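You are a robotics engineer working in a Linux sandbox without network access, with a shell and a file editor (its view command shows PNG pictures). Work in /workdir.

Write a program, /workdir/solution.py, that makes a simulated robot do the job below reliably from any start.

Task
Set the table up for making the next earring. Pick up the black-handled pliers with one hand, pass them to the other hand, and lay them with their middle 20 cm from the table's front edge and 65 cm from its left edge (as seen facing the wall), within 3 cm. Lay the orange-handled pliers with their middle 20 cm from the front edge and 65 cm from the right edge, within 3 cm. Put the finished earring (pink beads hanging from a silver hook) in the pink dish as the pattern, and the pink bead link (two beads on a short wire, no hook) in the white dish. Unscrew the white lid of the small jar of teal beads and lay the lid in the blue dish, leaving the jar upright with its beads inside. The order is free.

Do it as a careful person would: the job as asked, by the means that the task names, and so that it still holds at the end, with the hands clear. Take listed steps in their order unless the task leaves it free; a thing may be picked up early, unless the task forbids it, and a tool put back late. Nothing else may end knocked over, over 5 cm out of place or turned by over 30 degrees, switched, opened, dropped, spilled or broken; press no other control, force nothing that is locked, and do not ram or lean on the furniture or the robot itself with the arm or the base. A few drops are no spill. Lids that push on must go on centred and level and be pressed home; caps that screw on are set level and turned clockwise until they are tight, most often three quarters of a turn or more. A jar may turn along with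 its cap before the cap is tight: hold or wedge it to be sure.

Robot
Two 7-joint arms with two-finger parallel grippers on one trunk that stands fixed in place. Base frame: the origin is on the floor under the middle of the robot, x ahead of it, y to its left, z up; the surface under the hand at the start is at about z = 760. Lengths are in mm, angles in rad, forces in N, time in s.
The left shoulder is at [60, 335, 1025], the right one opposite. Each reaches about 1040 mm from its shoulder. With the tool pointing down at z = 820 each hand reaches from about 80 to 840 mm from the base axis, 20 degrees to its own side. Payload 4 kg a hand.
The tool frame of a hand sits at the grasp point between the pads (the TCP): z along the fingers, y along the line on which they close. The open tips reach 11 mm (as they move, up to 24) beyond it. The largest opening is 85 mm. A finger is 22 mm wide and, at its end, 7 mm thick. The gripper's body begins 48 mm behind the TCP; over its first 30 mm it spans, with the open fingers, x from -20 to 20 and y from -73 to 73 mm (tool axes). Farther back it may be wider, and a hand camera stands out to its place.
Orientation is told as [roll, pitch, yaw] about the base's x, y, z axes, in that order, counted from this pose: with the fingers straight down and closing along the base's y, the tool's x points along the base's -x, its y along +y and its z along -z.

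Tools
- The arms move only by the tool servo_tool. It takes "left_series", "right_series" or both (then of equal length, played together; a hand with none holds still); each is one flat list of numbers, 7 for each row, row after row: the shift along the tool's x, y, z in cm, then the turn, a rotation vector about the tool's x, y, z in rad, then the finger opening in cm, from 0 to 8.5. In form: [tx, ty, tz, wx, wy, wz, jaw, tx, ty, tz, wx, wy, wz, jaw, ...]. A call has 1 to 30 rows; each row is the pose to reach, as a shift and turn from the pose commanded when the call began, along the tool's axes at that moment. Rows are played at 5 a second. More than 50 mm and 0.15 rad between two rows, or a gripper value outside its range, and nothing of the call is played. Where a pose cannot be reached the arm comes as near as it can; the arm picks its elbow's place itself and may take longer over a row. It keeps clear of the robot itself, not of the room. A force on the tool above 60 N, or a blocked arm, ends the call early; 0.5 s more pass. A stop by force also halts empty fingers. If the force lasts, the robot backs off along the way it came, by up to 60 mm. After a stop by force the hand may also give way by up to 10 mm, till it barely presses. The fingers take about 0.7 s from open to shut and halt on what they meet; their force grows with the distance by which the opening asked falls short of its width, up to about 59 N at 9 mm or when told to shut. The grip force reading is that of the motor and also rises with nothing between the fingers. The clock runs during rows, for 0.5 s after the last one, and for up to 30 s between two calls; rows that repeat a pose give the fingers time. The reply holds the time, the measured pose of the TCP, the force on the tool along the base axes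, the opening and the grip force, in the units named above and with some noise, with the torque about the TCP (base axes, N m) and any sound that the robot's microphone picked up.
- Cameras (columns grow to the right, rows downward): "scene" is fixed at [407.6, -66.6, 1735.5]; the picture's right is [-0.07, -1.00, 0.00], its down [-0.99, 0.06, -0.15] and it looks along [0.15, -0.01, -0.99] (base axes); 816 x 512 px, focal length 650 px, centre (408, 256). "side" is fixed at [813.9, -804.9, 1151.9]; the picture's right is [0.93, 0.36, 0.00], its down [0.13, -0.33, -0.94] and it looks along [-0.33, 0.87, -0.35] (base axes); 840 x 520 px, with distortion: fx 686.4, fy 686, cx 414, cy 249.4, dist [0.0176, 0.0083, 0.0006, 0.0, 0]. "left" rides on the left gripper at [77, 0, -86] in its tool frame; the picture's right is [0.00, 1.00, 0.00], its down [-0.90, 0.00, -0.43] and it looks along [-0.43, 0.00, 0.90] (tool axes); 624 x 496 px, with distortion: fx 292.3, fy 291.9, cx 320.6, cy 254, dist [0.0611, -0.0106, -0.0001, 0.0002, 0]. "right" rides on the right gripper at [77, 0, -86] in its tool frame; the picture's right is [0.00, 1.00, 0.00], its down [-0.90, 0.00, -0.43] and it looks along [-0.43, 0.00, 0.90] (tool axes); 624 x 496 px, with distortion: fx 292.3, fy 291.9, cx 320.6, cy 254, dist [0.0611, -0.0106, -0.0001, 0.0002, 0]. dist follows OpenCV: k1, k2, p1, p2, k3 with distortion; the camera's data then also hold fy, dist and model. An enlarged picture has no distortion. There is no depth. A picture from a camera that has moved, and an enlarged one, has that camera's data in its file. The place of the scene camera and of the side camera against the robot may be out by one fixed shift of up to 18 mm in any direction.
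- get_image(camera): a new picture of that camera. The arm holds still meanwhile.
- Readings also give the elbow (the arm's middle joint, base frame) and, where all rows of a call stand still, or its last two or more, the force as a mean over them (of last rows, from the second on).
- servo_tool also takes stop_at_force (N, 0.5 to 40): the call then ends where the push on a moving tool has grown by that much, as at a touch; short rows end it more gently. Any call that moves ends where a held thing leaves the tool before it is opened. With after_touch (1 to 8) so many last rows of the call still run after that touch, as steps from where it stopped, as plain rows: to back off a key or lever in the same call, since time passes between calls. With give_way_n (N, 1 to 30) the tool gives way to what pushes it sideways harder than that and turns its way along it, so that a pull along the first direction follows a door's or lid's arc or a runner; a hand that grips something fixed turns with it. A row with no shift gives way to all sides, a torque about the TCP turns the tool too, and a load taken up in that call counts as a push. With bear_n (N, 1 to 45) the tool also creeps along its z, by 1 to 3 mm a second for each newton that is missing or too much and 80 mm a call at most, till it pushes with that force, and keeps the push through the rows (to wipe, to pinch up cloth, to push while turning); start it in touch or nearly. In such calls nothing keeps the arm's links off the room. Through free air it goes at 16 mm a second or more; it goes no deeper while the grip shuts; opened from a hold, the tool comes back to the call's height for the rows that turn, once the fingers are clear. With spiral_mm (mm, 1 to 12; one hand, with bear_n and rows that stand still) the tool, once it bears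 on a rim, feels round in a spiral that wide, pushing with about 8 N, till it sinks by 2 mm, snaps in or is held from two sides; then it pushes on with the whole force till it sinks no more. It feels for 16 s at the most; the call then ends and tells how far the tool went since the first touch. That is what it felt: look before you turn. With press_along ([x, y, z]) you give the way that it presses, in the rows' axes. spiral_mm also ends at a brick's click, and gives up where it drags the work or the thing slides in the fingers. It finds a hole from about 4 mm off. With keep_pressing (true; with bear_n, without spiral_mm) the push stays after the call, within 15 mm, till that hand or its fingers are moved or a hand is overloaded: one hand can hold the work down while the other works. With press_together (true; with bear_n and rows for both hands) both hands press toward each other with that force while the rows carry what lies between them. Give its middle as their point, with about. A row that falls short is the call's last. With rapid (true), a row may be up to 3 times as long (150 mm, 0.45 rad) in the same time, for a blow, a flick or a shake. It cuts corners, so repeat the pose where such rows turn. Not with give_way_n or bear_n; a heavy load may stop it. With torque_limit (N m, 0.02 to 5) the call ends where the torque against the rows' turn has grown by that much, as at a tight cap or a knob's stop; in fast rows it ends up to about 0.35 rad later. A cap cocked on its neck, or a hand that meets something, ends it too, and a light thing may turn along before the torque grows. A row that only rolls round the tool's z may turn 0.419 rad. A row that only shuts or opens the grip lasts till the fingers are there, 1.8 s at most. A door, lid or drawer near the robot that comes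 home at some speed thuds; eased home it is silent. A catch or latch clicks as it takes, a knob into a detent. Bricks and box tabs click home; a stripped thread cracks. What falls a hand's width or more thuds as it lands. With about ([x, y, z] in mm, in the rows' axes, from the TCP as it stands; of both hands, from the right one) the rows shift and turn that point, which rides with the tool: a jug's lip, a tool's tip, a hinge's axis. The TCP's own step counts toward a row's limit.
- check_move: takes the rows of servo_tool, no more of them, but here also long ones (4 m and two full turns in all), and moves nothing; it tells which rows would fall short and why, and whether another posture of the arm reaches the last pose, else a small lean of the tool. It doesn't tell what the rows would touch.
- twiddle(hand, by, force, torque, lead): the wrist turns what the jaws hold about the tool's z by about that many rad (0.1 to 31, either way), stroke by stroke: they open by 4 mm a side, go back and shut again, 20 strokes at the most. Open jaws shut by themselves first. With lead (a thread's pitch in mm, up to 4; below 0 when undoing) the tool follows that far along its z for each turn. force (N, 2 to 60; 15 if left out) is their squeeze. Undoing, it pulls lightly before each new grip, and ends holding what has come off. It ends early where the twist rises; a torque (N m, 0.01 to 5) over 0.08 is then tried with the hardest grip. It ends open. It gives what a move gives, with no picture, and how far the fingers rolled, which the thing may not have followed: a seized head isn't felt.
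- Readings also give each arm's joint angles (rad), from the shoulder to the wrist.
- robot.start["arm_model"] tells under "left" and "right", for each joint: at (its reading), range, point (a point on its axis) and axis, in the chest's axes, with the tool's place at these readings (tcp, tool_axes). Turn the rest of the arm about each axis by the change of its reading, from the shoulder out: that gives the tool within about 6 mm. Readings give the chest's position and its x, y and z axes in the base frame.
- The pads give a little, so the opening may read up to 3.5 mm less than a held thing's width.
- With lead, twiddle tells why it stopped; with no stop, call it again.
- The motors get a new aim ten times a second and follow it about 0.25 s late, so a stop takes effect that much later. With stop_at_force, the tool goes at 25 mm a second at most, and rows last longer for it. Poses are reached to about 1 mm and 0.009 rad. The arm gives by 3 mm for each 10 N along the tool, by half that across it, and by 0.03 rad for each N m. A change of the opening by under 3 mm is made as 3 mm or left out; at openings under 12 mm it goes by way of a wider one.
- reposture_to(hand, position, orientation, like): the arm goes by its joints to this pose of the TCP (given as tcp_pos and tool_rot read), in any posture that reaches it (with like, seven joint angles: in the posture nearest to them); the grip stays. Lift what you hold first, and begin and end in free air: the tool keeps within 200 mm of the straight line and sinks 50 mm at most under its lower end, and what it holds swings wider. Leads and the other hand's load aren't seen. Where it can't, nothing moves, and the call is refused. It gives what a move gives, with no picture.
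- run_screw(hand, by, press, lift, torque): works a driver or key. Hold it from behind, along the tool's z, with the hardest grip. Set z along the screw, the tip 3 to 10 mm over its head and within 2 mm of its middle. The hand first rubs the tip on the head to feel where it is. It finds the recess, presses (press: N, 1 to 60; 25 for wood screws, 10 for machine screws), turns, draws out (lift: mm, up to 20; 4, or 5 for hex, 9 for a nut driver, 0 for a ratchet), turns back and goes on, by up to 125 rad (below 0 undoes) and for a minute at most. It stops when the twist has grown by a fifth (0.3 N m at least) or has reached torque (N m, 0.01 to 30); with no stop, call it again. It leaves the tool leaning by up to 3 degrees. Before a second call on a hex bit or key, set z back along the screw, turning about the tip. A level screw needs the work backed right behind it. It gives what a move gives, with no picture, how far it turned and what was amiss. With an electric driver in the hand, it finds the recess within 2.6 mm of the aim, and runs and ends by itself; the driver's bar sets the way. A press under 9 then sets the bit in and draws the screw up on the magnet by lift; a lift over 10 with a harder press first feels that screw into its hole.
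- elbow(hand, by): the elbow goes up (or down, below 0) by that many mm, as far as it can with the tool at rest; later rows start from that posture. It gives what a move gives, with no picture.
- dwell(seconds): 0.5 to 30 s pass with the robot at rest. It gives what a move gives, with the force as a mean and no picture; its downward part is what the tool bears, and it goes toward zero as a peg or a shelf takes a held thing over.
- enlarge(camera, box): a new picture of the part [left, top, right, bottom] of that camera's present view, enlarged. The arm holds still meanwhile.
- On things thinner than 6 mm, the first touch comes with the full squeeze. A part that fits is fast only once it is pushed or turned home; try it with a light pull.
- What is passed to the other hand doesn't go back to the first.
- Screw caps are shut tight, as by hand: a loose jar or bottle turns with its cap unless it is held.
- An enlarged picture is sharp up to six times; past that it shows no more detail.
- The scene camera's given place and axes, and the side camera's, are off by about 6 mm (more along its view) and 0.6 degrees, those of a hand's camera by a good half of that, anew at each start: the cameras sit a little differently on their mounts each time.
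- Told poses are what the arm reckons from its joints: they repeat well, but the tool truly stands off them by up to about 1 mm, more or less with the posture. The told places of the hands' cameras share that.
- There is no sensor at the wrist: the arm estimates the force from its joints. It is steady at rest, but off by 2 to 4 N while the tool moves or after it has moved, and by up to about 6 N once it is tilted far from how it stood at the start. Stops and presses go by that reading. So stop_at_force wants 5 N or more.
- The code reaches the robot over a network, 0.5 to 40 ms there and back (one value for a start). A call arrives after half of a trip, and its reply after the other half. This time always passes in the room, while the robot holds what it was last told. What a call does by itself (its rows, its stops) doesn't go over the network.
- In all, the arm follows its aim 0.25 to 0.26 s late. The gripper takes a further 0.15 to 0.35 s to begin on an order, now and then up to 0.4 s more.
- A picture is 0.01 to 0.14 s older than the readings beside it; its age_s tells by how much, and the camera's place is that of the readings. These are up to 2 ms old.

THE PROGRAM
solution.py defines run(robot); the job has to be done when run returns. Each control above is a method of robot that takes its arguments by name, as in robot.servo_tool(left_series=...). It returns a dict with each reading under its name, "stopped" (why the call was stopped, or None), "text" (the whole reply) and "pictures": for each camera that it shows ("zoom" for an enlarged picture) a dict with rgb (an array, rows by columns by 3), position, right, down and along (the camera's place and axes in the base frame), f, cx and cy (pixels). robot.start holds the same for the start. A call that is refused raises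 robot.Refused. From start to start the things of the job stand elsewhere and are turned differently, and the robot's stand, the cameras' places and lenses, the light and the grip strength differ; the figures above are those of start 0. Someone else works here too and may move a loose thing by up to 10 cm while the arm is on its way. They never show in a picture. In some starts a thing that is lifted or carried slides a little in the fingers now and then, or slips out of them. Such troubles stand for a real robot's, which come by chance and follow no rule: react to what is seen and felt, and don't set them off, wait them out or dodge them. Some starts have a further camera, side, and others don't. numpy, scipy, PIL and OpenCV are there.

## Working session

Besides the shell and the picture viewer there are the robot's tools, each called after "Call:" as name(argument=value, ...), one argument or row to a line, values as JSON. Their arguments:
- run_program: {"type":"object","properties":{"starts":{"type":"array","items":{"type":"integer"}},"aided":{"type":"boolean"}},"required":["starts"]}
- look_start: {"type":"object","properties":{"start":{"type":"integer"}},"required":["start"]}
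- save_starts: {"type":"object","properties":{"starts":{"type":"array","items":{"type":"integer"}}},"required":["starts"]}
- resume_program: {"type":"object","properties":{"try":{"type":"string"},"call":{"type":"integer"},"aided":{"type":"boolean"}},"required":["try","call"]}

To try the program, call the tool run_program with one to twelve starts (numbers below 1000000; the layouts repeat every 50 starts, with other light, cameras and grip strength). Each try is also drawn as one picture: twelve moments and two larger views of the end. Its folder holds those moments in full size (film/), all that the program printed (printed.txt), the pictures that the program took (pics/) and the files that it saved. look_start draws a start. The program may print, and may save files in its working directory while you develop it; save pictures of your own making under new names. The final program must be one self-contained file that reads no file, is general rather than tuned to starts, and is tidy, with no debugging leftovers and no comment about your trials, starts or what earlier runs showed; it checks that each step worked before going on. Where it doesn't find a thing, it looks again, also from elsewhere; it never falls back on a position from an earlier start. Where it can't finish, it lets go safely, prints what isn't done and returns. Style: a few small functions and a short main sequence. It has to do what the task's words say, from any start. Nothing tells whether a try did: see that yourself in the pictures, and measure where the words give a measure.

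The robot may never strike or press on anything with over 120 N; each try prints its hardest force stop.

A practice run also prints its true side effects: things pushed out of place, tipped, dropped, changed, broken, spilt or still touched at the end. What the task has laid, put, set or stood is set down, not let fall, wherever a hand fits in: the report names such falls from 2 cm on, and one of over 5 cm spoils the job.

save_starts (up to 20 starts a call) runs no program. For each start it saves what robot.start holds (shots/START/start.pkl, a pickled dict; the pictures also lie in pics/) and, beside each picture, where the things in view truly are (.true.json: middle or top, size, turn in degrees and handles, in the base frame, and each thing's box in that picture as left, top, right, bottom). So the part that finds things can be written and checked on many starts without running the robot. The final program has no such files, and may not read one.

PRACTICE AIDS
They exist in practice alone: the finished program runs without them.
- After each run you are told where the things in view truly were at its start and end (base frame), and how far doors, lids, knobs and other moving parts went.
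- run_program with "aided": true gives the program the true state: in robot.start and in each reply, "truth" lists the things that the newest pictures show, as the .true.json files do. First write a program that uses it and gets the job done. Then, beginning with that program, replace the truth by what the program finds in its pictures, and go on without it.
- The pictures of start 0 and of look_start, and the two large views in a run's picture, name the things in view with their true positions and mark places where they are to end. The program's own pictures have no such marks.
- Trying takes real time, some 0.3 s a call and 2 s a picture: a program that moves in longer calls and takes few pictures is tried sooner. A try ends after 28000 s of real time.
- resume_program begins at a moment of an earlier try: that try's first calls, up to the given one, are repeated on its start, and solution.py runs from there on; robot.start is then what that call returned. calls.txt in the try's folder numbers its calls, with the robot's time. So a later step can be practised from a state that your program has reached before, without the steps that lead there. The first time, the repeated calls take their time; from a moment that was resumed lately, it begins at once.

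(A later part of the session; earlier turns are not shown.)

Call:
run_program(
  starts=[4200,4201,4204,4206,4209,4211,4213,4215,4216,4217,4219,4222],
)

```text
start 4200: the program ran to its end; ended at 389 s after 301 calls; force stops 0; side effects: none; picture: runs/046_start4200/film.png
truly, at the start (base frame, mm): flat-nose pliers middle [839.0, -14.0, 765.0], turned -90.0 degrees; work table top [750.0, 50.0, 760.0], turned -90.0 degrees; round-nose pliers middle [638.0, -45.0, 766.0], turned -90.0 degrees; bead earring middle [731.0, 269.0, 761.0], turned 64.0 degrees; sorting dish middle [711.0, -134.0, 772.0], turned -82.0 degrees; bead link middle [794.0, 146.0, 763.0], turned 114.0 degrees; sorting dish middle [580.0, -321.0, 772.0], turned 155.0 degrees; teal bead jar middle [580.0, -190.0, 789.0], turned -90.0 degrees; sorting dish middle [546.0, 108.0, 772.0], turned -179.0 degrees; jar lid middle [580.0, -190.0, 815.0], turned -90.0 degrees; round-nose pliers handle middle [612.0, -49.0, 766.0], turned to -0.0 degrees (shut 0.0, open 15.0); steel bangle middle [750.0, -285.0, 762.0], turned -90.0 degrees; brass bangle middle [720.0, -370.0, 762.0], turned -90.0 degrees; ear hook middle [693.0, 205.0, 761.0], turned -35.0 degrees; ear hook middle [705.0, 126.0, 761.0], turned -29.0 degrees; head pin middle [668.0, 264.0, 761.0], turned 160.0 degrees
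truly, at the end (base frame, mm): flat-nose pliers middle [570.0, 151.0, 765.0], turned -54.0 degrees; work table top [750.0, 50.0, 760.0], turned -90.0 degrees; round-nose pliers middle [557.0, -55.0, 766.0], turned -117.0 degrees; bead earring middle [717.0, -127.0, 765.0], turned 3.0 degrees; sorting dish middle [711.0, -134.0, 772.0], turned -82.0 degrees; bead link middle [580.0, -320.0, 767.0], turned 26.0 degrees; sorting dish middle [580.0, -321.0, 772.0], turned 155.0 degrees; teal bead jar middle [580.0, -187.0, 789.0], turned -88.0 degrees; sorting dish middle [513.0, 88.0, 772.0], turned 176.0 degrees; kitchen scale tare button middle [624.0, 615.0, 779.0], slid to -0.0 (shut 0.0, open 2.0); sponge middle [680.0, -480.0, 776.0]; water jug middle [730.0, -625.0, 832.0], turned -70.0 degrees; kitchen scale middle [710.0, 670.0, 769.0], turned -90.0 degrees; brass bangle middle [720.0, -370.0, 762.0], turned -90.0 degrees
truly, parts that move: round-nose pliers handle turns from 0 (shut) to 15 (open) degrees: -0 at the start, -0 to -0 on the way, -0 at the end; kitchen scale tare button slides from 0 (shut) to 2 (open) mm: -0 at the start, -0 to -0 on the way, -0 at the end; pin end turns from 0 (shut) to 85 (open) degrees: -0 at the start, -0 to -0 on the way, -0 at the end; pin end turns from 0 (shut) to 85 (open) degrees: -0 at the start, -0 to -0 on the way, -0 at the end; pin end turns from 0 (shut) to 85 (open) degrees: 0 at the start, 0 to 0 on the way, 0 at the end; pin end turns from 0 (shut) to 85 (open) degrees: -0 at the start, -0 to -0 on the way, -0 at the end; pin end turns from 0 (shut) to 85 (open) degrees: -0 at the start, -0 to -0 on the way, -0 at the end; pin end turns from 0 (shut) to 85 (open) degrees: 0 at the start, 0 to 0 on the way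, 0 at the end

start 4201: the program ran to its end; ended at 513 s after 379 calls; force stops 0; side effects: dish was pushed out of place; picture: runs/046_start4201/film.png
truly, at the start (base frame, mm): flat-nose pliers middle [739.0, 86.0, 765.0], turned -90.0 degrees; work table top [650.0, 150.0, 760.0], turned -90.0 degrees; round-nose pliers middle [658.0, 74.0, 766.0], turned -90.0 degrees; bead earring middle [813.0, 112.0, 761.0], turned 107.0 degrees; sorting dish middle [521.0, -198.0, 772.0], turned 88.0 degrees; bead link middle [694.0, 246.0, 763.0], turned 114.0 degrees; sorting dish middle [573.0, -14.0, 772.0], turned 175.0 degrees; teal bead jar middle [480.0, -90.0, 789.0], turned -90.0 degrees; sorting dish middle [435.0, 249.0, 772.0], turned -96.0 degrees; jar lid middle [480.0, -90.0, 815.0], turned -90.0 degrees; steel bangle middle [650.0, -185.0, 762.0], turned -90.0 degrees; brass bangle middle [620.0, -270.0, 762.0], turned -90.0 degrees; sponge middle [580.0, -380.0, 776.0]; gift box lid middle [770.0, -210.0, 781.0], turned -90.0 degrees; gift box middle [770.0, -210.0, 773.0], turned -90.0 degrees; round-nose pliers handle middle [632.0, 70.0, 766.0], turned to -0.0 degrees (shut 0.0, open 15.0)
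truly, at the end (base frame, mm): flat-nose pliers middle [445.0, 271.0, 765.0], turned 154.0 degrees; work table top [650.0, 150.0, 760.0], turned -90.0 degrees; round-nose pliers middle [458.0, 45.0, 766.0], turned -103.0 degrees; bead earring middle [516.0, -206.0, 765.0], turned -160.0 degrees; sorting dish middle [521.0, -198.0, 772.0], turned 88.0 degrees; bead link middle [572.0, -14.0, 767.0], turned 43.0 degrees; sorting dish middle [573.0, -14.0, 772.0], turned 175.0 degrees; teal bead jar middle [483.0, -91.0, 789.0], turned -90.0 degrees; sorting dish middle [410.0, 215.0, 772.0], turned -56.0 degrees; water jug middle [630.0, -525.0, 832.0], turned -70.0 degrees; kitchen scale tare button middle [524.0, 715.0, 779.0], slid to -0.0 (shut 0.0, open 2.0); sponge middle [580.0, -380.0, 776.0]; head pin middle [568.0, 364.0, 761.0], turned 160.0 degrees; head pin middle [572.0, 364.0, 761.0], turned 164.0 degrees; head pin middle [576.0, 363.0, 761.0], turned 169.0 degrees; head pin middle [581.0, 363.0, 761.0], turned 174.0 degrees
truly, parts that move: round-nose pliers handle turns from 0 (shut) to 15 (open) degrees: -0 at the start, -0 to -0 on the way, -0 at the end; kitchen scale tare button slides from 0 (shut) to 2 (open) mm: -0 at the start, -0 to -0 on the way, -0 at the end; cleaner start key slides from 0 (shut) to 2 (open) mm: -0 at the start, -0 to -0 on the way, -0 at the end; flat-nose pliers handle turns from 0 (shut) to 24 (open) degrees: -0 at the start, -0 to -0 on the way, -0 at the end; bead drop turns from -125 (shut) to 125 (open) degrees: -101.7 at the start, -125 to -101.7 on the way, -124.7 at the end; cleaner lid turns from 0 (shut) to 100 (open) degrees: -0 at the start, -0 to -0 on the way, -0 at the end; cleaner time key slides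 from 0 (shut) to 2 (open) mm: -0 at the start, -0 to -0 on the way, -0 at the end
Interrupted: there is no room to lay it like this

start 4204: the program ran to its end; ended at 405 s after 316 calls; force stops 0; side effects: none; picture: runs/046_start4204/film.png
truly, at the start (base frame, mm): flat-nose pliers middle [739.0, 36.0, 765.0], turned -90.0 degrees; work table top [650.0, 100.0, 760.0], turned -90.0 degrees; round-nose pliers middle [642.0, 21.0, 766.0], turned -90.0 degrees; bead earring middle [522.0, 126.0, 761.0], turned 0.0 degrees; sorting dish middle [710.0, -160.0, 772.0], turned -90.0 degrees; bead link middle [694.0, 196.0, 763.0], turned 114.0 degrees; sorting dish middle [600.0, -150.0, 772.0], turned -90.0 degrees; teal bead jar middle [480.0, -140.0, 789.0], turned -90.0 degrees; sorting dish middle [393.0, 169.0, 772.0], turned -48.0 degrees; bead drop middle [510.0, 119.0, 763.0], turned to -101.7 degrees (shut -125.0, open 125.0); ear hook middle [605.0, 176.0, 761.0], turned -29.0 degrees; ear hook middle [621.0, 150.0, 761.0], turned -5.0 degrees; ear hook middle [620.0, 145.0, 761.0], turned -92.0 degrees; ear hook middle [592.0, 255.0, 761.0], turned -35.0 degrees; ear hook middle [621.0, 120.0, 761.0], turned 9.0 degrees; ear hook middle [620.0, 119.0, 761.0], turned -166.0 degrees
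truly, at the end (base frame, mm): flat-nose pliers middle [441.0, 208.0, 765.0], turned 141.0 degrees; work table top [650.0, 100.0, 760.0], turned -90.0 degrees; round-nose pliers middle [456.0, 1.0, 766.0], turned -72.0 degrees; bead earring middle [719.0, -162.0, 765.0], turned -40.0 degrees; sorting dish middle [708.0, -157.0, 772.0], turned -92.0 degrees; bead link middle [600.0, -149.0, 767.0], turned 21.0 degrees; sorting dish middle [600.0, -150.0, 772.0], turned -90.0 degrees; teal bead jar middle [479.0, -136.0, 789.0], turned -75.0 degrees; sorting dish middle [381.0, 159.0, 772.0], turned -47.0 degrees; kitchen scale tare button middle [524.0, 665.0, 779.0], slid to -0.0 (shut 0.0, open 2.0); water jug middle [630.0, -575.0, 832.0], turned -70.0 degrees; sponge middle [580.0, -430.0, 776.0]; kitchen scale middle [610.0, 720.0, 769.0], turned -90.0 degrees; brass bangle middle [620.0, -320.0, 762.0], turned -90.0 degrees; head pin middle [568.0, 314.0, 761.0], turned 160.0 degrees; head pin middle [572.0, 314.0, 761.0], turned 164.0 degrees
truly, parts that move: bead drop turns from -125 (shut) to 125 (open) degrees: -101.7 at the start, -125 to -95.9 on the way, -96 at the end; round-nose pliers handle turns from 0 (shut) to 15 (open) degrees: -0 at the start, -0 to -0 on the way, -0 at the end; kitchen scale tare button slides from 0 (shut) to 2 (open) mm: -0 at the start, -0 to -0 on the way, -0 at the end; cleaner start key slides from 0 (shut) to 2 (open) mm: -0 at the start, -0 to -0 on the way, -0 at the end; flat-nose pliers handle turns from 0 (shut) to 24 (open) degrees: -0 at the start, -0 to -0 on the way, -0 at the end

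start 4206: the program ran to its end; ended at 360 s after 298 calls; force stops 0; side effects: none; picture: runs/046_start4206/film.png
truly, at the start (base frame, mm): flat-nose pliers middle [789.0, 86.0, 765.0], turned -90.0 degrees; work table top [700.0, 150.0, 760.0], turned -90.0 degrees; round-nose pliers middle [677.0, 80.0, 766.0], turned -90.0 degrees; bead earring middle [602.0, 129.0, 761.0], turned -137.0 degrees; sorting dish middle [667.0, -59.0, 772.0], turned 79.0 degrees; bead link middle [744.0, 246.0, 763.0], turned 114.0 degrees; sorting dish middle [561.0, -187.0, 772.0], turned 37.0 degrees; teal bead jar middle [530.0, -90.0, 789.0], turned -90.0 degrees; sorting dish middle [383.0, 234.0, 772.0], turned 93.0 degrees; jar lid middle [530.0, -90.0, 815.0], turned -90.0 degrees; bead drop middle [606.0, 143.0, 763.0], turned to -101.7 degrees (shut -125.0, open 125.0); ear hook middle [655.0, 226.0, 761.0], turned -29.0 degrees; ear hook middle [643.0, 305.0, 761.0], turned -35.0 degrees; ear hook middle [671.0, 200.0, 761.0], turned -5.0 degrees; ear hook middle [670.0, 195.0, 761.0], turned -92.0 degrees; ear hook middle [671.0, 169.0, 761.0], turned 9.0 degrees
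truly, at the end (base frame, mm): flat-nose pliers middle [501.0, 261.0, 765.0], turned 81.0 degrees; work table top [700.0, 150.0, 760.0], turned -90.0 degrees; round-nose pliers middle [507.0, 46.0, 766.0], turned -72.0 degrees; bead earring middle [660.0, -65.0, 765.0], turned 166.0 degrees; sorting dish middle [667.0, -59.0, 772.0], turned 78.0 degrees; bead link middle [559.0, -189.0, 767.0], turned 37.0 degrees; sorting dish middle [561.0, -187.0, 772.0], turned 37.0 degrees; teal bead jar middle [530.0, -91.0, 789.0], turned -90.0 degrees; sorting dish middle [382.0, 233.0, 772.0], turned 93.0 degrees; water jug middle [680.0, -525.0, 832.0], turned -70.0 degrees; kitchen scale tare button middle [574.0, 715.0, 779.0], slid to -0.0 (shut 0.0, open 2.0); sponge middle [630.0, -380.0, 776.0]; kitchen scale middle [660.0, 770.0, 769.0], turned -90.0 degrees; brass bangle middle [670.0, -270.0, 762.0], turned -90.0 degrees; jar lid middle [381.0, 231.0, 770.0], turned 140.0 degrees; flat-nose pliers handle middle [500.0, 222.0, 764.0], turned to -0.0 degrees (shut 0.0, open 24.0)
truly, parts that move: bead drop turns from -125 (shut) to 125 (open) degrees: -101.7 at the start, -125 to -100.9 on the way, -124.8 at the end; kitchen scale tare button slides from 0 (shut) to 2 (open) mm: -0 at the start, -0 to -0 on the way, -0 at the end; cleaner start key slides from 0 (shut) to 2 (open) mm: -0 at the start, -0 to -0 on the way, -0 at the end; round-nose pliers handle turns from 0 (shut) to 15 (open) degrees: -0 at the start, -0 to -0 on the way, -0 at the end; hook eye turns from 0 (shut) to 70 (open) degrees: -0 at the start, -0 to -0 on the way, -0 at the end; hook eye turns from 0 (shut) to 70 (open) degrees: -0 at the start, -0 to -0 on the way, -0 at the end;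 hook eye turns from 0 (shut) to 70 (open) degrees: -0 at the start, -0 to -0 on the way, -0 at the end; hook eye turns from 0 (shut) to 70 (open) degrees: -0 at the start, -0 to -0 on the way, -0 at the end

start 4209: the program ran to its end; ended at 393 s after 297 calls; force stops 0; side effects: none; picture: runs/046_start4209/film.png
truly, at the start (base frame, mm): flat-nose pliers middle [839.0, -14.0, 765.0], turned -90.0 degrees; work table top [750.0, 50.0, 760.0], turned -90.0 degrees; round-nose pliers middle [672.0, -70.0, 766.0], turned -90.0 degrees; sorting dish middle [810.0, -210.0, 772.0], turned -90.0 degrees; bead link middle [794.0, 146.0, 763.0], turned 114.0 degrees; sorting dish middle [547.0, -295.0, 772.0], turned -176.0 degrees; teal bead jar middle [580.0, -190.0, 789.0], turned -90.0 degrees; sorting dish middle [396.0, -24.0, 772.0], turned 101.0 degrees; jar lid middle [580.0, -190.0, 815.0], turned -90.0 degrees; round-nose pliers handle middle [646.0, -74.0, 766.0], turned to -0.0 degrees (shut 0.0, open 15.0); steel bangle middle [750.0, -285.0, 762.0], turned -90.0 degrees; brass bangle middle [720.0, -370.0, 762.0], turned -90.0 degrees; sponge middle [680.0, -480.0, 776.0]; ear hook middle [693.0, 205.0, 761.0], turned -35.0 degrees; head pin middle [668.0, 264.0, 761.0], turned 160.0 degrees; ear hook middle [705.0, 126.0, 761.0], turned -29.0 degrees
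truly, at the end (base frame, mm): flat-nose pliers middle [557.0, 160.0, 765.0], turned 51.0 degrees; work table top [750.0, 50.0, 760.0], turned -90.0 degrees; round-nose pliers middle [557.0, -50.0, 766.0], turned -115.0 degrees; sorting dish middle [810.0, -210.0, 772.0], turned -90.0 degrees; bead link middle [545.0, -297.0, 767.0], turned 41.0 degrees; sorting dish middle [547.0, -295.0, 772.0], turned -176.0 degrees; teal bead jar middle [580.0, -186.0, 789.0], turned -75.0 degrees; sorting dish middle [395.0, -22.0, 772.0], turned 102.0 degrees; sponge middle [680.0, -480.0, 776.0]; water jug middle [730.0, -625.0, 832.0], turned -70.0 degrees; brass bangle middle [720.0, -370.0, 762.0], turned -90.0 degrees
truly, parts that move: round-nose pliers handle turns from 0 (shut) to 15 (open) degrees: -0 at the start, -0 to -0 on the way, -0 at the end; kitchen scale tare button slides from 0 (shut) to 2 (open) mm: -0 at the start, -0 to -0 on the way, -0 at the end; cleaner start key slides from 0 (shut) to 2 (open) mm: -0 at the start, -0 to -0 on the way, -0 at the end; cleaner time key slides from 0 (shut) to 2 (open) mm: -0 at the start, -0 to -0 on the way, -0 at the end; pin end turns from 0 (shut) to 85 (open) degrees: -0 at the start, -0 to -0 on the way, 0 at the end; hook eye turns from 0 (shut) to 70 (open) degrees: -0 at the start, -0 to -0 on the way, -0 at the end; hook eye turns from 0 (shut) to 70 (open) degrees: -0 at the start, -0 to -0 on the way, -0 at the end; hook eye turns from 0 (shut) to 70 (open) degrees: -0 at the start, -0 to -0 on the way, -0 at the end

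start 4211: the program ran to its end; ended at 370 s after 302 calls; force stops 0; side effects: none; picture: runs/046_start4211/film.png
truly, at the start (base frame, mm): flat-nose pliers middle [839.0, 86.0, 765.0], turned -90.0 degrees; work table top [750.0, 150.0, 760.0], turned -90.0 degrees; round-nose pliers middle [749.0, 48.0, 766.0], turned -90.0 degrees; bead earring middle [841.0, 204.0, 761.0], turned 35.0 degrees; sorting dish middle [810.0, -110.0, 772.0], turned -90.0 degrees; bead link middle [794.0, 246.0, 763.0], turned 114.0 degrees; sorting dish middle [593.0, -217.0, 772.0], turned -156.0 degrees; teal bead jar middle [580.0, -90.0, 789.0], turned -90.0 degrees; sorting dish middle [522.0, 5.0, 772.0], turned 91.0 degrees; jar lid middle [580.0, -90.0, 815.0], turned -90.0 degrees; ear hook middle [705.0, 226.0, 761.0], turned -29.0 degrees; ear hook middle [693.0, 305.0, 761.0], turned -35.0 degrees; ear hook middle [721.0, 200.0, 761.0], turned -5.0 degrees; ear hook middle [720.0, 195.0, 761.0], turned -92.0 degrees; ear hook middle [721.0, 169.0, 761.0], turned 9.0 degrees; head pin middle [672.0, 364.0, 761.0], turned 164.0 degrees
truly, at the end (base frame, mm): flat-nose pliers middle [555.0, 263.0, 765.0], turned 64.0 degrees; work table top [750.0, 150.0, 760.0], turned -90.0 degrees; round-nose pliers middle [563.0, 59.0, 766.0], turned -28.0 degrees; bead earring middle [816.0, -104.0, 765.0], turned -8.0 degrees; sorting dish middle [810.0, -110.0, 772.0], turned -90.0 degrees; bead link middle [592.0, -216.0, 767.0], turned 68.0 degrees; sorting dish middle [593.0, -217.0, 772.0], turned -156.0 degrees; teal bead jar middle [580.0, -93.0, 789.0], turned -90.0 degrees; sorting dish middle [496.0, 3.0, 772.0], turned 92.0 degrees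; water jug middle [730.0, -525.0, 832.0], turned -70.0 degrees; sponge middle [680.0, -380.0, 776.0]; head pin middle [672.0, 364.0, 761.0], turned 164.0 degrees; head pin middle [676.0, 363.0, 761.0], turned 169.0 degrees; head pin middle [681.0, 363.0, 761.0], turned 174.0 degrees; head pin middle [685.0, 366.0, 761.0], turned 178.0 degrees; head pin middle [689.0, 363.0, 761.0], turned -178.0 degrees
truly, parts that move: kitchen scale tare button slides from 0 (shut) to 2 (open) mm: -0 at the start, -0 to -0 on the way, -0 at the end; cleaner start key slides from 0 (shut) to 2 (open) mm: -0 at the start, -0 to -0 on the way, -0 at the end; bead drop turns from -125 (shut) to 125 (open) degrees: -101.7 at the start, -125 to -101.7 on the way, -123.8 at the end; flat-nose pliers handle turns from 0 (shut) to 24 (open) degrees: -0 at the start, -0 to 0.1 on the way, -0 at the end; round-nose pliers handle turns from 0 (shut) to 15 (open) degrees: -0 at the start, -0 to -0 on the way, -0 at the end

start 4213: the program ran to its end; ended at 430 s after 316 calls; force stops 0; side effects: none; picture: runs/046_start4213/film.png
truly, at the start (base frame, mm): flat-nose pliers middle [789.0, 36.0, 765.0], turned -90.0 degrees; work table top [700.0, 100.0, 760.0], turned -90.0 degrees; round-nose pliers middle [649.0, 18.0, 766.0], turned -90.0 degrees; bead earring middle [926.0, 27.0, 761.0], turned 22.0 degrees; sorting dish middle [760.0, -160.0, 772.0], turned -90.0 degrees; bead link middle [744.0, 196.0, 763.0], turned 114.0 degrees; sorting dish middle [508.0, -233.0, 772.0], turned 2.0 degrees; teal bead jar middle [530.0, -140.0, 789.0], turned -90.0 degrees; sorting dish middle [474.0, 47.0, 772.0], turned 10.0 degrees; jar lid middle [530.0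, -140.0, 815.0], turned -90.0 degrees; brass bangle middle [670.0, -320.0, 762.0], turned -90.0 degrees; steel bangle middle [700.0, -235.0, 762.0], turned -90.0 degrees; sponge middle [630.0, -430.0, 776.0]; ear hook middle [655.0, 176.0, 761.0], turned -29.0 degrees; ear hook middle [643.0, 255.0, 761.0], turned -35.0 degrees; round-nose pliers handle middle [623.0, 14.0, 766.0], turned to -0.0 degrees (shut 0.0, open 15.0)
truly, at the end (base frame, mm): flat-nose pliers middle [504.0, 213.0, 765.0], turned 65.0 degrees; work table top [700.0, 100.0, 760.0], turned -90.0 degrees; round-nose pliers middle [499.0, 7.0, 766.0], turned -13.0 degrees; bead earring middle [760.0, -152.0, 765.0], turned 40.0 degrees; sorting dish middle [760.0, -160.0, 772.0], turned -90.0 degrees; bead link middle [512.0, -230.0, 767.0], turned 63.0 degrees; sorting dish middle [508.0, -233.0, 772.0], turned 2.0 degrees; teal bead jar middle [528.0, -137.0, 789.0], turned -88.0 degrees; sorting dish middle [479.0, 70.0, 772.0], turned 9.0 degrees; sponge middle [630.0, -430.0, 776.0]; water jug middle [680.0, -575.0, 832.0], turned -70.0 degrees; brass bangle middle [670.0, -320.0, 762.0], turned -90.0 degrees
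truly, parts that move: round-nose pliers handle turns from 0 (shut) to 15 (open) degrees: -0 at the start, -0 to -0 on the way, -0 at the end; kitchen scale tare button slides from 0 (shut) to 2 (open) mm: -0 at the start, -0 to -0 on the way, -0 at the end; cleaner start key slides from 0 (shut) to 2 (open) mm: -0 at the start, -0 to -0 on the way, -0 at the end; flat-nose pliers handle turns from 0 (shut) to 24 (open) degrees: -0 at the start, -0 to -0 on the way, -0 at the end; bead drop turns from -125 (shut) to 125 (open) degrees: -101.7 at the start, -125 to -101.7 on the way, -124.8 at the end; phone side button slides from 0 (shut) to 1 (open) mm: -0 at the start, -0 to -0 on the way, -0 at the end

start 4215: the program ran to its end; ended at 399 s after 304 calls; force stops 0; side effects: none; picture: runs/046_start4215/film.png
truly, at the start (base frame, mm): flat-nose pliers middle [789.0, 36.0, 765.0], turned -90.0 degrees; work table top [700.0, 100.0, 760.0], turned -90.0 degrees; round-nose pliers middle [585.0, 26.0, 766.0], turned -90.0 degrees; bead earring middle [675.0, 25.0, 761.0], turned 82.0 degrees; sorting dish middle [760.0, -160.0, 772.0], turned -90.0 degrees; bead link middle [744.0, 196.0, 763.0], turned 114.0 degrees; sorting dish middle [563.0, -248.0, 772.0], turned 143.0 degrees; teal bead jar middle [530.0, -140.0, 789.0], turned -90.0 degrees; sorting dish middle [479.0, 19.0, 772.0], turned 119.0 degrees; jar lid middle [530.0, -140.0, 815.0], turned -90.0 degrees; ear hook middle [655.0, 176.0, 761.0], turned -29.0 degrees; round-nose pliers handle middle [559.0, 22.0, 766.0], turned to -0.0 degrees (shut 0.0, open 15.0); ear hook middle [671.0, 150.0, 761.0], turned -5.0 degrees; ear hook middle [670.0, 145.0, 761.0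], turned -92.0 degrees; ear hook middle [671.0, 120.0, 761.0], turned 9.0 degrees; ear hook middle [642.0, 255.0, 761.0], turned -35.0 degrees
truly, at the end (base frame, mm): flat-nose pliers middle [505.0, 213.0, 765.0], turned 65.0 degrees; work table top [700.0, 100.0, 760.0], turned -90.0 degrees; round-nose pliers middle [517.0, -4.0, 766.0], turned -73.0 degrees; sorting dish middle [760.0, -160.0, 772.0], turned -90.0 degrees; bead link middle [566.0, -244.0, 767.0], turned -107.0 degrees; sorting dish middle [563.0, -248.0, 772.0], turned 143.0 degrees; teal bead jar middle [530.0, -138.0, 789.0], turned -89.0 degrees; sorting dish middle [438.0, 31.0, 772.0], turned 124.0 degrees; kitchen scale tare button middle [574.0, 665.0, 779.0], slid to -0.0 (shut 0.0, open 2.0); sponge middle [630.0, -430.0, 776.0]; water jug middle [680.0, -575.0, 832.0], turned -70.0 degrees; kitchen scale middle [660.0, 720.0, 769.0], turned -90.0 degrees; brass bangle middle [670.0, -320.0, 762.0], turned -90.0 degrees
truly, parts that move: round-nose pliers handle turns from 0 (shut) to 15 (open) degrees: -0 at the start, -0 to -0 on the way, -0 at the end; kitchen scale tare button slides from 0 (shut) to 2 (open) mm: -0 at the start, -0 to -0 on the way, -0 at the end; cleaner start key slides from 0 (shut) to 2 (open) mm: -0 at the start, -0 to -0 on the way, -0 at the end; bead drop turns from -125 (shut) to 125 (open) degrees: -101.7 at the start, -125 to -101.7 on the way, -124.3 at the end; flat-nose pliers handle turns from 0 (shut) to 24 (open) degrees: -0 at the start, -0 to -0 on the way, -0 at the end; pin end turns from 0 (shut) to 85 (open) degrees: -0 at the start, -0 to -0 on the way, -0 at the end

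start 4216: the program ran to its end; ended at 344 s after 288 calls; force stops 0; side effects: none; picture: runs/046_start4216/film.png
truly, at the start (base frame, mm): flat-nose pliers middle [839.0, 86.0, 765.0], turned -90.0 degrees; work table top [750.0, 150.0, 760.0], turned -90.0 degrees; round-nose pliers middle [712.0, 65.0, 766.0], turned -90.0 degrees; bead earring middle [934.0, 108.0, 761.0], turned -169.0 degrees; sorting dish middle [717.0, -95.0, 772.0], turned -86.0 degrees; bead link middle [794.0, 246.0, 763.0], turned 114.0 degrees; sorting dish middle [554.0, -172.0, 772.0], turned -89.0 degrees; teal bead jar middle [580.0, -90.0, 789.0], turned -90.0 degrees; sorting dish middle [509.0, 313.0, 772.0], turned -119.0 degrees; jar lid middle [580.0, -90.0, 815.0], turned -90.0 degrees; ear hook middle [692.0, 305.0, 761.0], turned -35.0 degrees; ear hook middle [705.0, 226.0, 761.0], turned -29.0 degrees; head pin middle [668.0, 364.0, 761.0], turned 160.0 degrees; sponge middle [680.0, -380.0, 776.0]; head pin middle [672.0, 364.0, 761.0], turned 164.0 degrees
truly, at the end (base frame, mm): flat-nose pliers middle [568.0, 257.0, 765.0], turned 65.0 degrees; work table top [750.0, 150.0, 760.0], turned -90.0 degrees; round-nose pliers middle [558.0, 47.0, 766.0], turned -104.0 degrees; bead earring middle [708.0, -96.0, 765.0], turned 149.0 degrees; sorting dish middle [717.0, -95.0, 772.0], turned -85.0 degrees; bead link middle [552.0, -174.0, 767.0], turned 33.0 degrees; sorting dish middle [554.0, -172.0, 772.0], turned -89.0 degrees; teal bead jar middle [583.0, -93.0, 789.0], turned -90.0 degrees; sorting dish middle [509.0, 311.0, 772.0], turned -119.0 degrees; water jug middle [730.0, -525.0, 832.0], turned -70.0 degrees; sponge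 middle [680.0, -380.0, 776.0]; jar lid middle [505.0, 311.0, 770.0], turned 95.0 degrees; head pin middle [668.0, 364.0, 761.0], turned 160.0 degrees; head pin middle [672.0, 364.0, 761.0], turned 164.0 degrees; head pin middle [676.0, 363.0, 761.0], turned 169.0 degrees; brass bangle middle [720.0, -270.0, 762.0], turned -90.0 degrees
truly, parts that move: kitchen scale tare button slides from 0 (shut) to 2 (open) mm: -0 at the start, -0 to -0 on the way, -0 at the end; cleaner start key slides from 0 (shut) to 2 (open) mm: -0 at the start, -0 to -0 on the way, -0 at the end; flat-nose pliers handle turns from 0 (shut) to 24 (open) degrees: -0 at the start, -0 to -0 on the way, -0 at the end; bead drop turns from -125 (shut) to 125 (open) degrees: -101.7 at the start, -125 to -101.7 on the way, -124.8 at the end; round-nose pliers handle turns from 0 (shut) to 15 (open) degrees: -0 at the start, -0 to -0 on the way, -0 at the end

start 4217: the program ran to its end; ended at 383 s after 308 calls; force stops 0; side effects: none; picture: runs/046_start4217/film.png
truly, at the start (base frame, mm): flat-nose pliers middle [739.0, 36.0, 765.0], turned -90.0 degrees; work table top [650.0, 100.0, 760.0], turned -90.0 degrees; round-nose pliers middle [557.0, 20.0, 766.0], turned -90.0 degrees; bead earring middle [645.0, 50.0, 761.0], turned 171.0 degrees; sorting dish middle [710.0, -160.0, 772.0], turned -90.0 degrees; bead link middle [694.0, 196.0, 763.0], turned 114.0 degrees; sorting dish middle [512.0, -247.0, 772.0], turned 130.0 degrees; teal bead jar middle [480.0, -140.0, 789.0], turned -90.0 degrees; sorting dish middle [446.0, -24.0, 772.0], turned 131.0 degrees; ear hook middle [593.0, 255.0, 761.0], turned -35.0 degrees; head pin middle [568.0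, 314.0, 761.0], turned 160.0 degrees; head pin middle [572.0, 314.0, 761.0], turned 164.0 degrees; ear hook middle [605.0, 176.0, 761.0], turned -29.0 degrees; head pin middle [576.0, 313.0, 761.0], turned 169.0 degrees; head pin middle [581.0, 313.0, 761.0], turned 174.0 degrees; head pin middle [585.0, 316.0, 761.0], turned 178.0 degrees
truly, at the end (base frame, mm): flat-nose pliers middle [451.0, 213.0, 765.0], turned 82.0 degrees; work table top [650.0, 100.0, 760.0], turned -90.0 degrees; round-nose pliers middle [448.0, -1.0, 766.0], turned 168.0 degrees; bead earring middle [702.0, -164.0, 765.0], turned 163.0 degrees; sorting dish middle [710.0, -160.0, 772.0], turned -90.0 degrees; bead link middle [517.0, -245.0, 767.0], turned -132.0 degrees; sorting dish middle [512.0, -247.0, 772.0], turned 130.0 degrees; teal bead jar middle [479.0, -139.0, 789.0], turned -90.0 degrees; sorting dish middle [455.0, -64.0, 772.0], turned 129.0 degrees; water jug middle [630.0, -575.0, 832.0], turned -70.0 degrees; sponge middle [580.0, -430.0, 776.0]; kitchen scale middle [610.0, 720.0, 769.0], turned -90.0 degrees; brass bangle middle [620.0, -320.0, 762.0], turned -90.0 degrees; steel bangle middle [650.0, -235.0, 762.0], turned -90.0 degrees; teardrop pendant mould middle [750.0, 630.0, 764.0], turned -90.0 degrees; cleaner start key middle [786.0, -466.0, 802.0], slid to -0.0 (shut 0.0, open 2.0)
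truly, parts that move: round-nose pliers handle turns from 0 (shut) to 15 (open) degrees: -0 at the start, -0 to -0 on the way, -0 at the end; kitchen scale tare button slides from 0 (shut) to 2 (open) mm: -0 at the start, -0 to -0 on the way, -0 at the end; cleaner start key slides from 0 (shut) to 2 (open) mm: -0 at the start, -0 to -0 on the way, -0 at the end; bead drop turns from -125 (shut) to 125 (open) degrees: -101.7 at the start, -125 to -101.7 on the way, -124.8 at the end; flat-nose pliers handle turns from 0 (shut) to 24 (open) degrees: -0 at the start, -0 to -0 on the way, -0 at the end; pin end turns from 0 (shut) to 85 (open) degrees: -0 at the start, -0 to -0 on the way, -0 at the end

start 4219: the program ran to its end; ended at 390 s after 308 calls; force stops 0; side effects: none; picture: runs/046_start4219/film.png
truly, at the start (base frame, mm): flat-nose pliers middle [739.0, 36.0, 765.0], turned -90.0 degrees; work table top [650.0, 100.0, 760.0], turned -90.0 degrees; round-nose pliers middle [570.0, -17.0, 766.0], turned -90.0 degrees; bead earring middle [841.0, 94.0, 761.0], turned -147.0 degrees; sorting dish middle [889.0, -283.0, 772.0], turned -7.0 degrees; bead link middle [694.0, 196.0, 763.0], turned 114.0 degrees; sorting dish middle [600.0, -150.0, 772.0], turned -90.0 degrees; teal bead jar middle [480.0, -140.0, 789.0], turned -90.0 degrees; sorting dish middle [469.0, 191.0, 772.0], turned 95.0 degrees; jar lid middle [480.0, -140.0, 815.0], turned -90.0 degrees; ear hook middle [605.0, 176.0, 761.0], turned -29.0 degrees; ear hook middle [593.0, 255.0, 761.0], turned -35.0 degrees; ear hook middle [621.0, 150.0, 761.0], turned -5.0 degrees; ear hook middle [620.0, 145.0, 761.0], turned -92.0 degrees; ear hook middle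 [621.0, 119.0, 761.0], turned 9.0 degrees; ear hook middle [620.0, 119.0, 761.0], turned -166.0 degrees
truly, at the end (base frame, mm): flat-nose pliers middle [433.0, 187.0, 765.0], turned -100.0 degrees; work table top [650.0, 100.0, 760.0], turned -90.0 degrees; round-nose pliers middle [458.0, -2.0, 766.0], turned -103.0 degrees; bead earring middle [882.0, -291.0, 765.0], turned -171.0 degrees; sorting dish middle [888.0, -283.0, 772.0], turned -8.0 degrees; bead link middle [600.0, -150.0, 767.0], turned 30.0 degrees; sorting dish middle [600.0, -150.0, 772.0], turned -90.0 degrees; teal bead jar middle [481.0, -143.0, 789.0], turned -90.0 degrees; sorting dish middle [495.0, 163.0, 772.0], turned 94.0 degrees; water jug middle [630.0, -575.0, 832.0], turned -70.0 degrees; sponge middle [580.0, -430.0, 776.0]; brass bangle middle [620.0, -320.0, 762.0], turned -90.0 degrees; head pin middle [568.0, 314.0, 761.0], turned 160.0 degrees; head pin middle [572.0, 314.0, 761.0], turned 164.0 degrees; head pin middle [576.0, 313.0, 761.0], turned 169.0 degrees; head pin middle [581.0, 313.0, 761.0], turned 174.0 degrees
truly, parts that move: round-nose pliers handle turns from 0 (shut) to 15 (open) degrees: -0 at the start, -0 to -0 on the way, -0 at the end; kitchen scale tare button slides from 0 (shut) to 2 (open) mm: -0 at the start, -0 to -0 on the way, -0 at the end; cleaner start key slides from 0 (shut) to 2 (open) mm: -0 at the start, -0 to -0 on the way, -0 at the end; flat-nose pliers handle turns from 0 (shut) to 24 (open) degrees: -0 at the start, -0 to -0 on the way, -0 at the end; bead drop turns from -125 (shut) to 125 (open) degrees: -101.7 at the start, -125 to -101.7 on the way, -118.5 at the end; cleaner time key slides from 0 (shut) to 2 (open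) mm: -0 at the start, -0 to -0 on the way, -0 at the end; phone side button slides from 0 (shut) to 1 (open) mm: -0 at the start, -0 to -0 on the way, -0 at the end; cleaner lid turns from 0 (shut) to 100 (open) degrees: -0 at the start, -0 to -0 on the way, -0 at the end

start 4222: the program ran to its end; ended at 388 s after 305 calls; force stops 0; side effects: none; picture: runs/046_start4222/film.png
truly, at the start (base frame, mm): flat-nose pliers middle [789.0, 36.0, 765.0], turned -90.0 degrees; work table top [700.0, 100.0, 760.0], turned -90.0 degrees; round-nose pliers middle [689.0, 27.0, 766.0], turned -90.0 degrees; bead earring middle [712.0, 162.0, 761.0], turned 136.0 degrees; sorting dish middle [760.0, -160.0, 772.0], turned -90.0 degrees; bead link middle [744.0, 196.0, 763.0], turned 114.0 degrees; sorting dish middle [650.0, -150.0, 772.0], turned -90.0 degrees; teal bead jar middle [530.0, -140.0, 789.0], turned -90.0 degrees; sorting dish middle [467.0, 196.0, 772.0], turned -113.0 degrees; jar lid middle [530.0, -140.0, 815.0], turned -90.0 degrees; ear hook middle [642.0, 255.0, 761.0], turned -35.0 degrees; ear hook middle [655.0, 176.0, 761.0], turned -29.0 degrees; head pin middle [639.0, 313.0, 761.0], turned -178.0 degrees; ear hook middle [671.0, 150.0, 761.0], turned -5.0 degrees; ear hook middle [683.0, 237.0, 761.0], turned -151.0 degrees; ear hook middle [687.0, 241.0, 761.0], turned -1.0 degrees
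truly, at the end (base frame, mm): flat-nose pliers middle [497.0, 217.0, 765.0], turned 125.0 degrees; work table top [700.0, 100.0, 760.0], turned -90.0 degrees; round-nose pliers middle [497.0, -7.0, 766.0], turned 167.0 degrees; bead earring middle [753.0, -166.0, 765.0], turned 179.0 degrees; sorting dish middle [760.0, -160.0, 772.0], turned -90.0 degrees; bead link middle [654.0, -147.0, 767.0], turned -122.0 degrees; sorting dish middle [650.0, -150.0, 772.0], turned -90.0 degrees; teal bead jar middle [529.0, -134.0, 789.0], turned -75.0 degrees; sorting dish middle [427.0, 184.0, 772.0], turned -113.0 degrees; sponge middle [630.0, -430.0, 776.0]; water jug middle [680.0, -575.0, 832.0], turned -70.0 degrees; brass bangle middle [670.0, -320.0, 762.0], turned -90.0 degrees
truly, parts that move: round-nose pliers handle turns from 0 (shut) to 15 (open) degrees: -0 at the start, -0 to -0 on the way, -0 at the end; kitchen scale tare button slides from 0 (shut) to 2 (open) mm: -0 at the start, -0 to -0 on the way, -0 at the end; cleaner start key slides from 0 (shut) to 2 (open) mm: -0 at the start, -0 to -0 on the way, -0 at the end; bead drop turns from -125 (shut) to 125 (open) degrees: -101.7 at the start, -125 to -101.7 on the way, -124.2 at the end; flat-nose pliers handle turns from 0 (shut) to 24 (open) degrees: -0 at the start, -0 to -0 on the way, -0 at the end
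```

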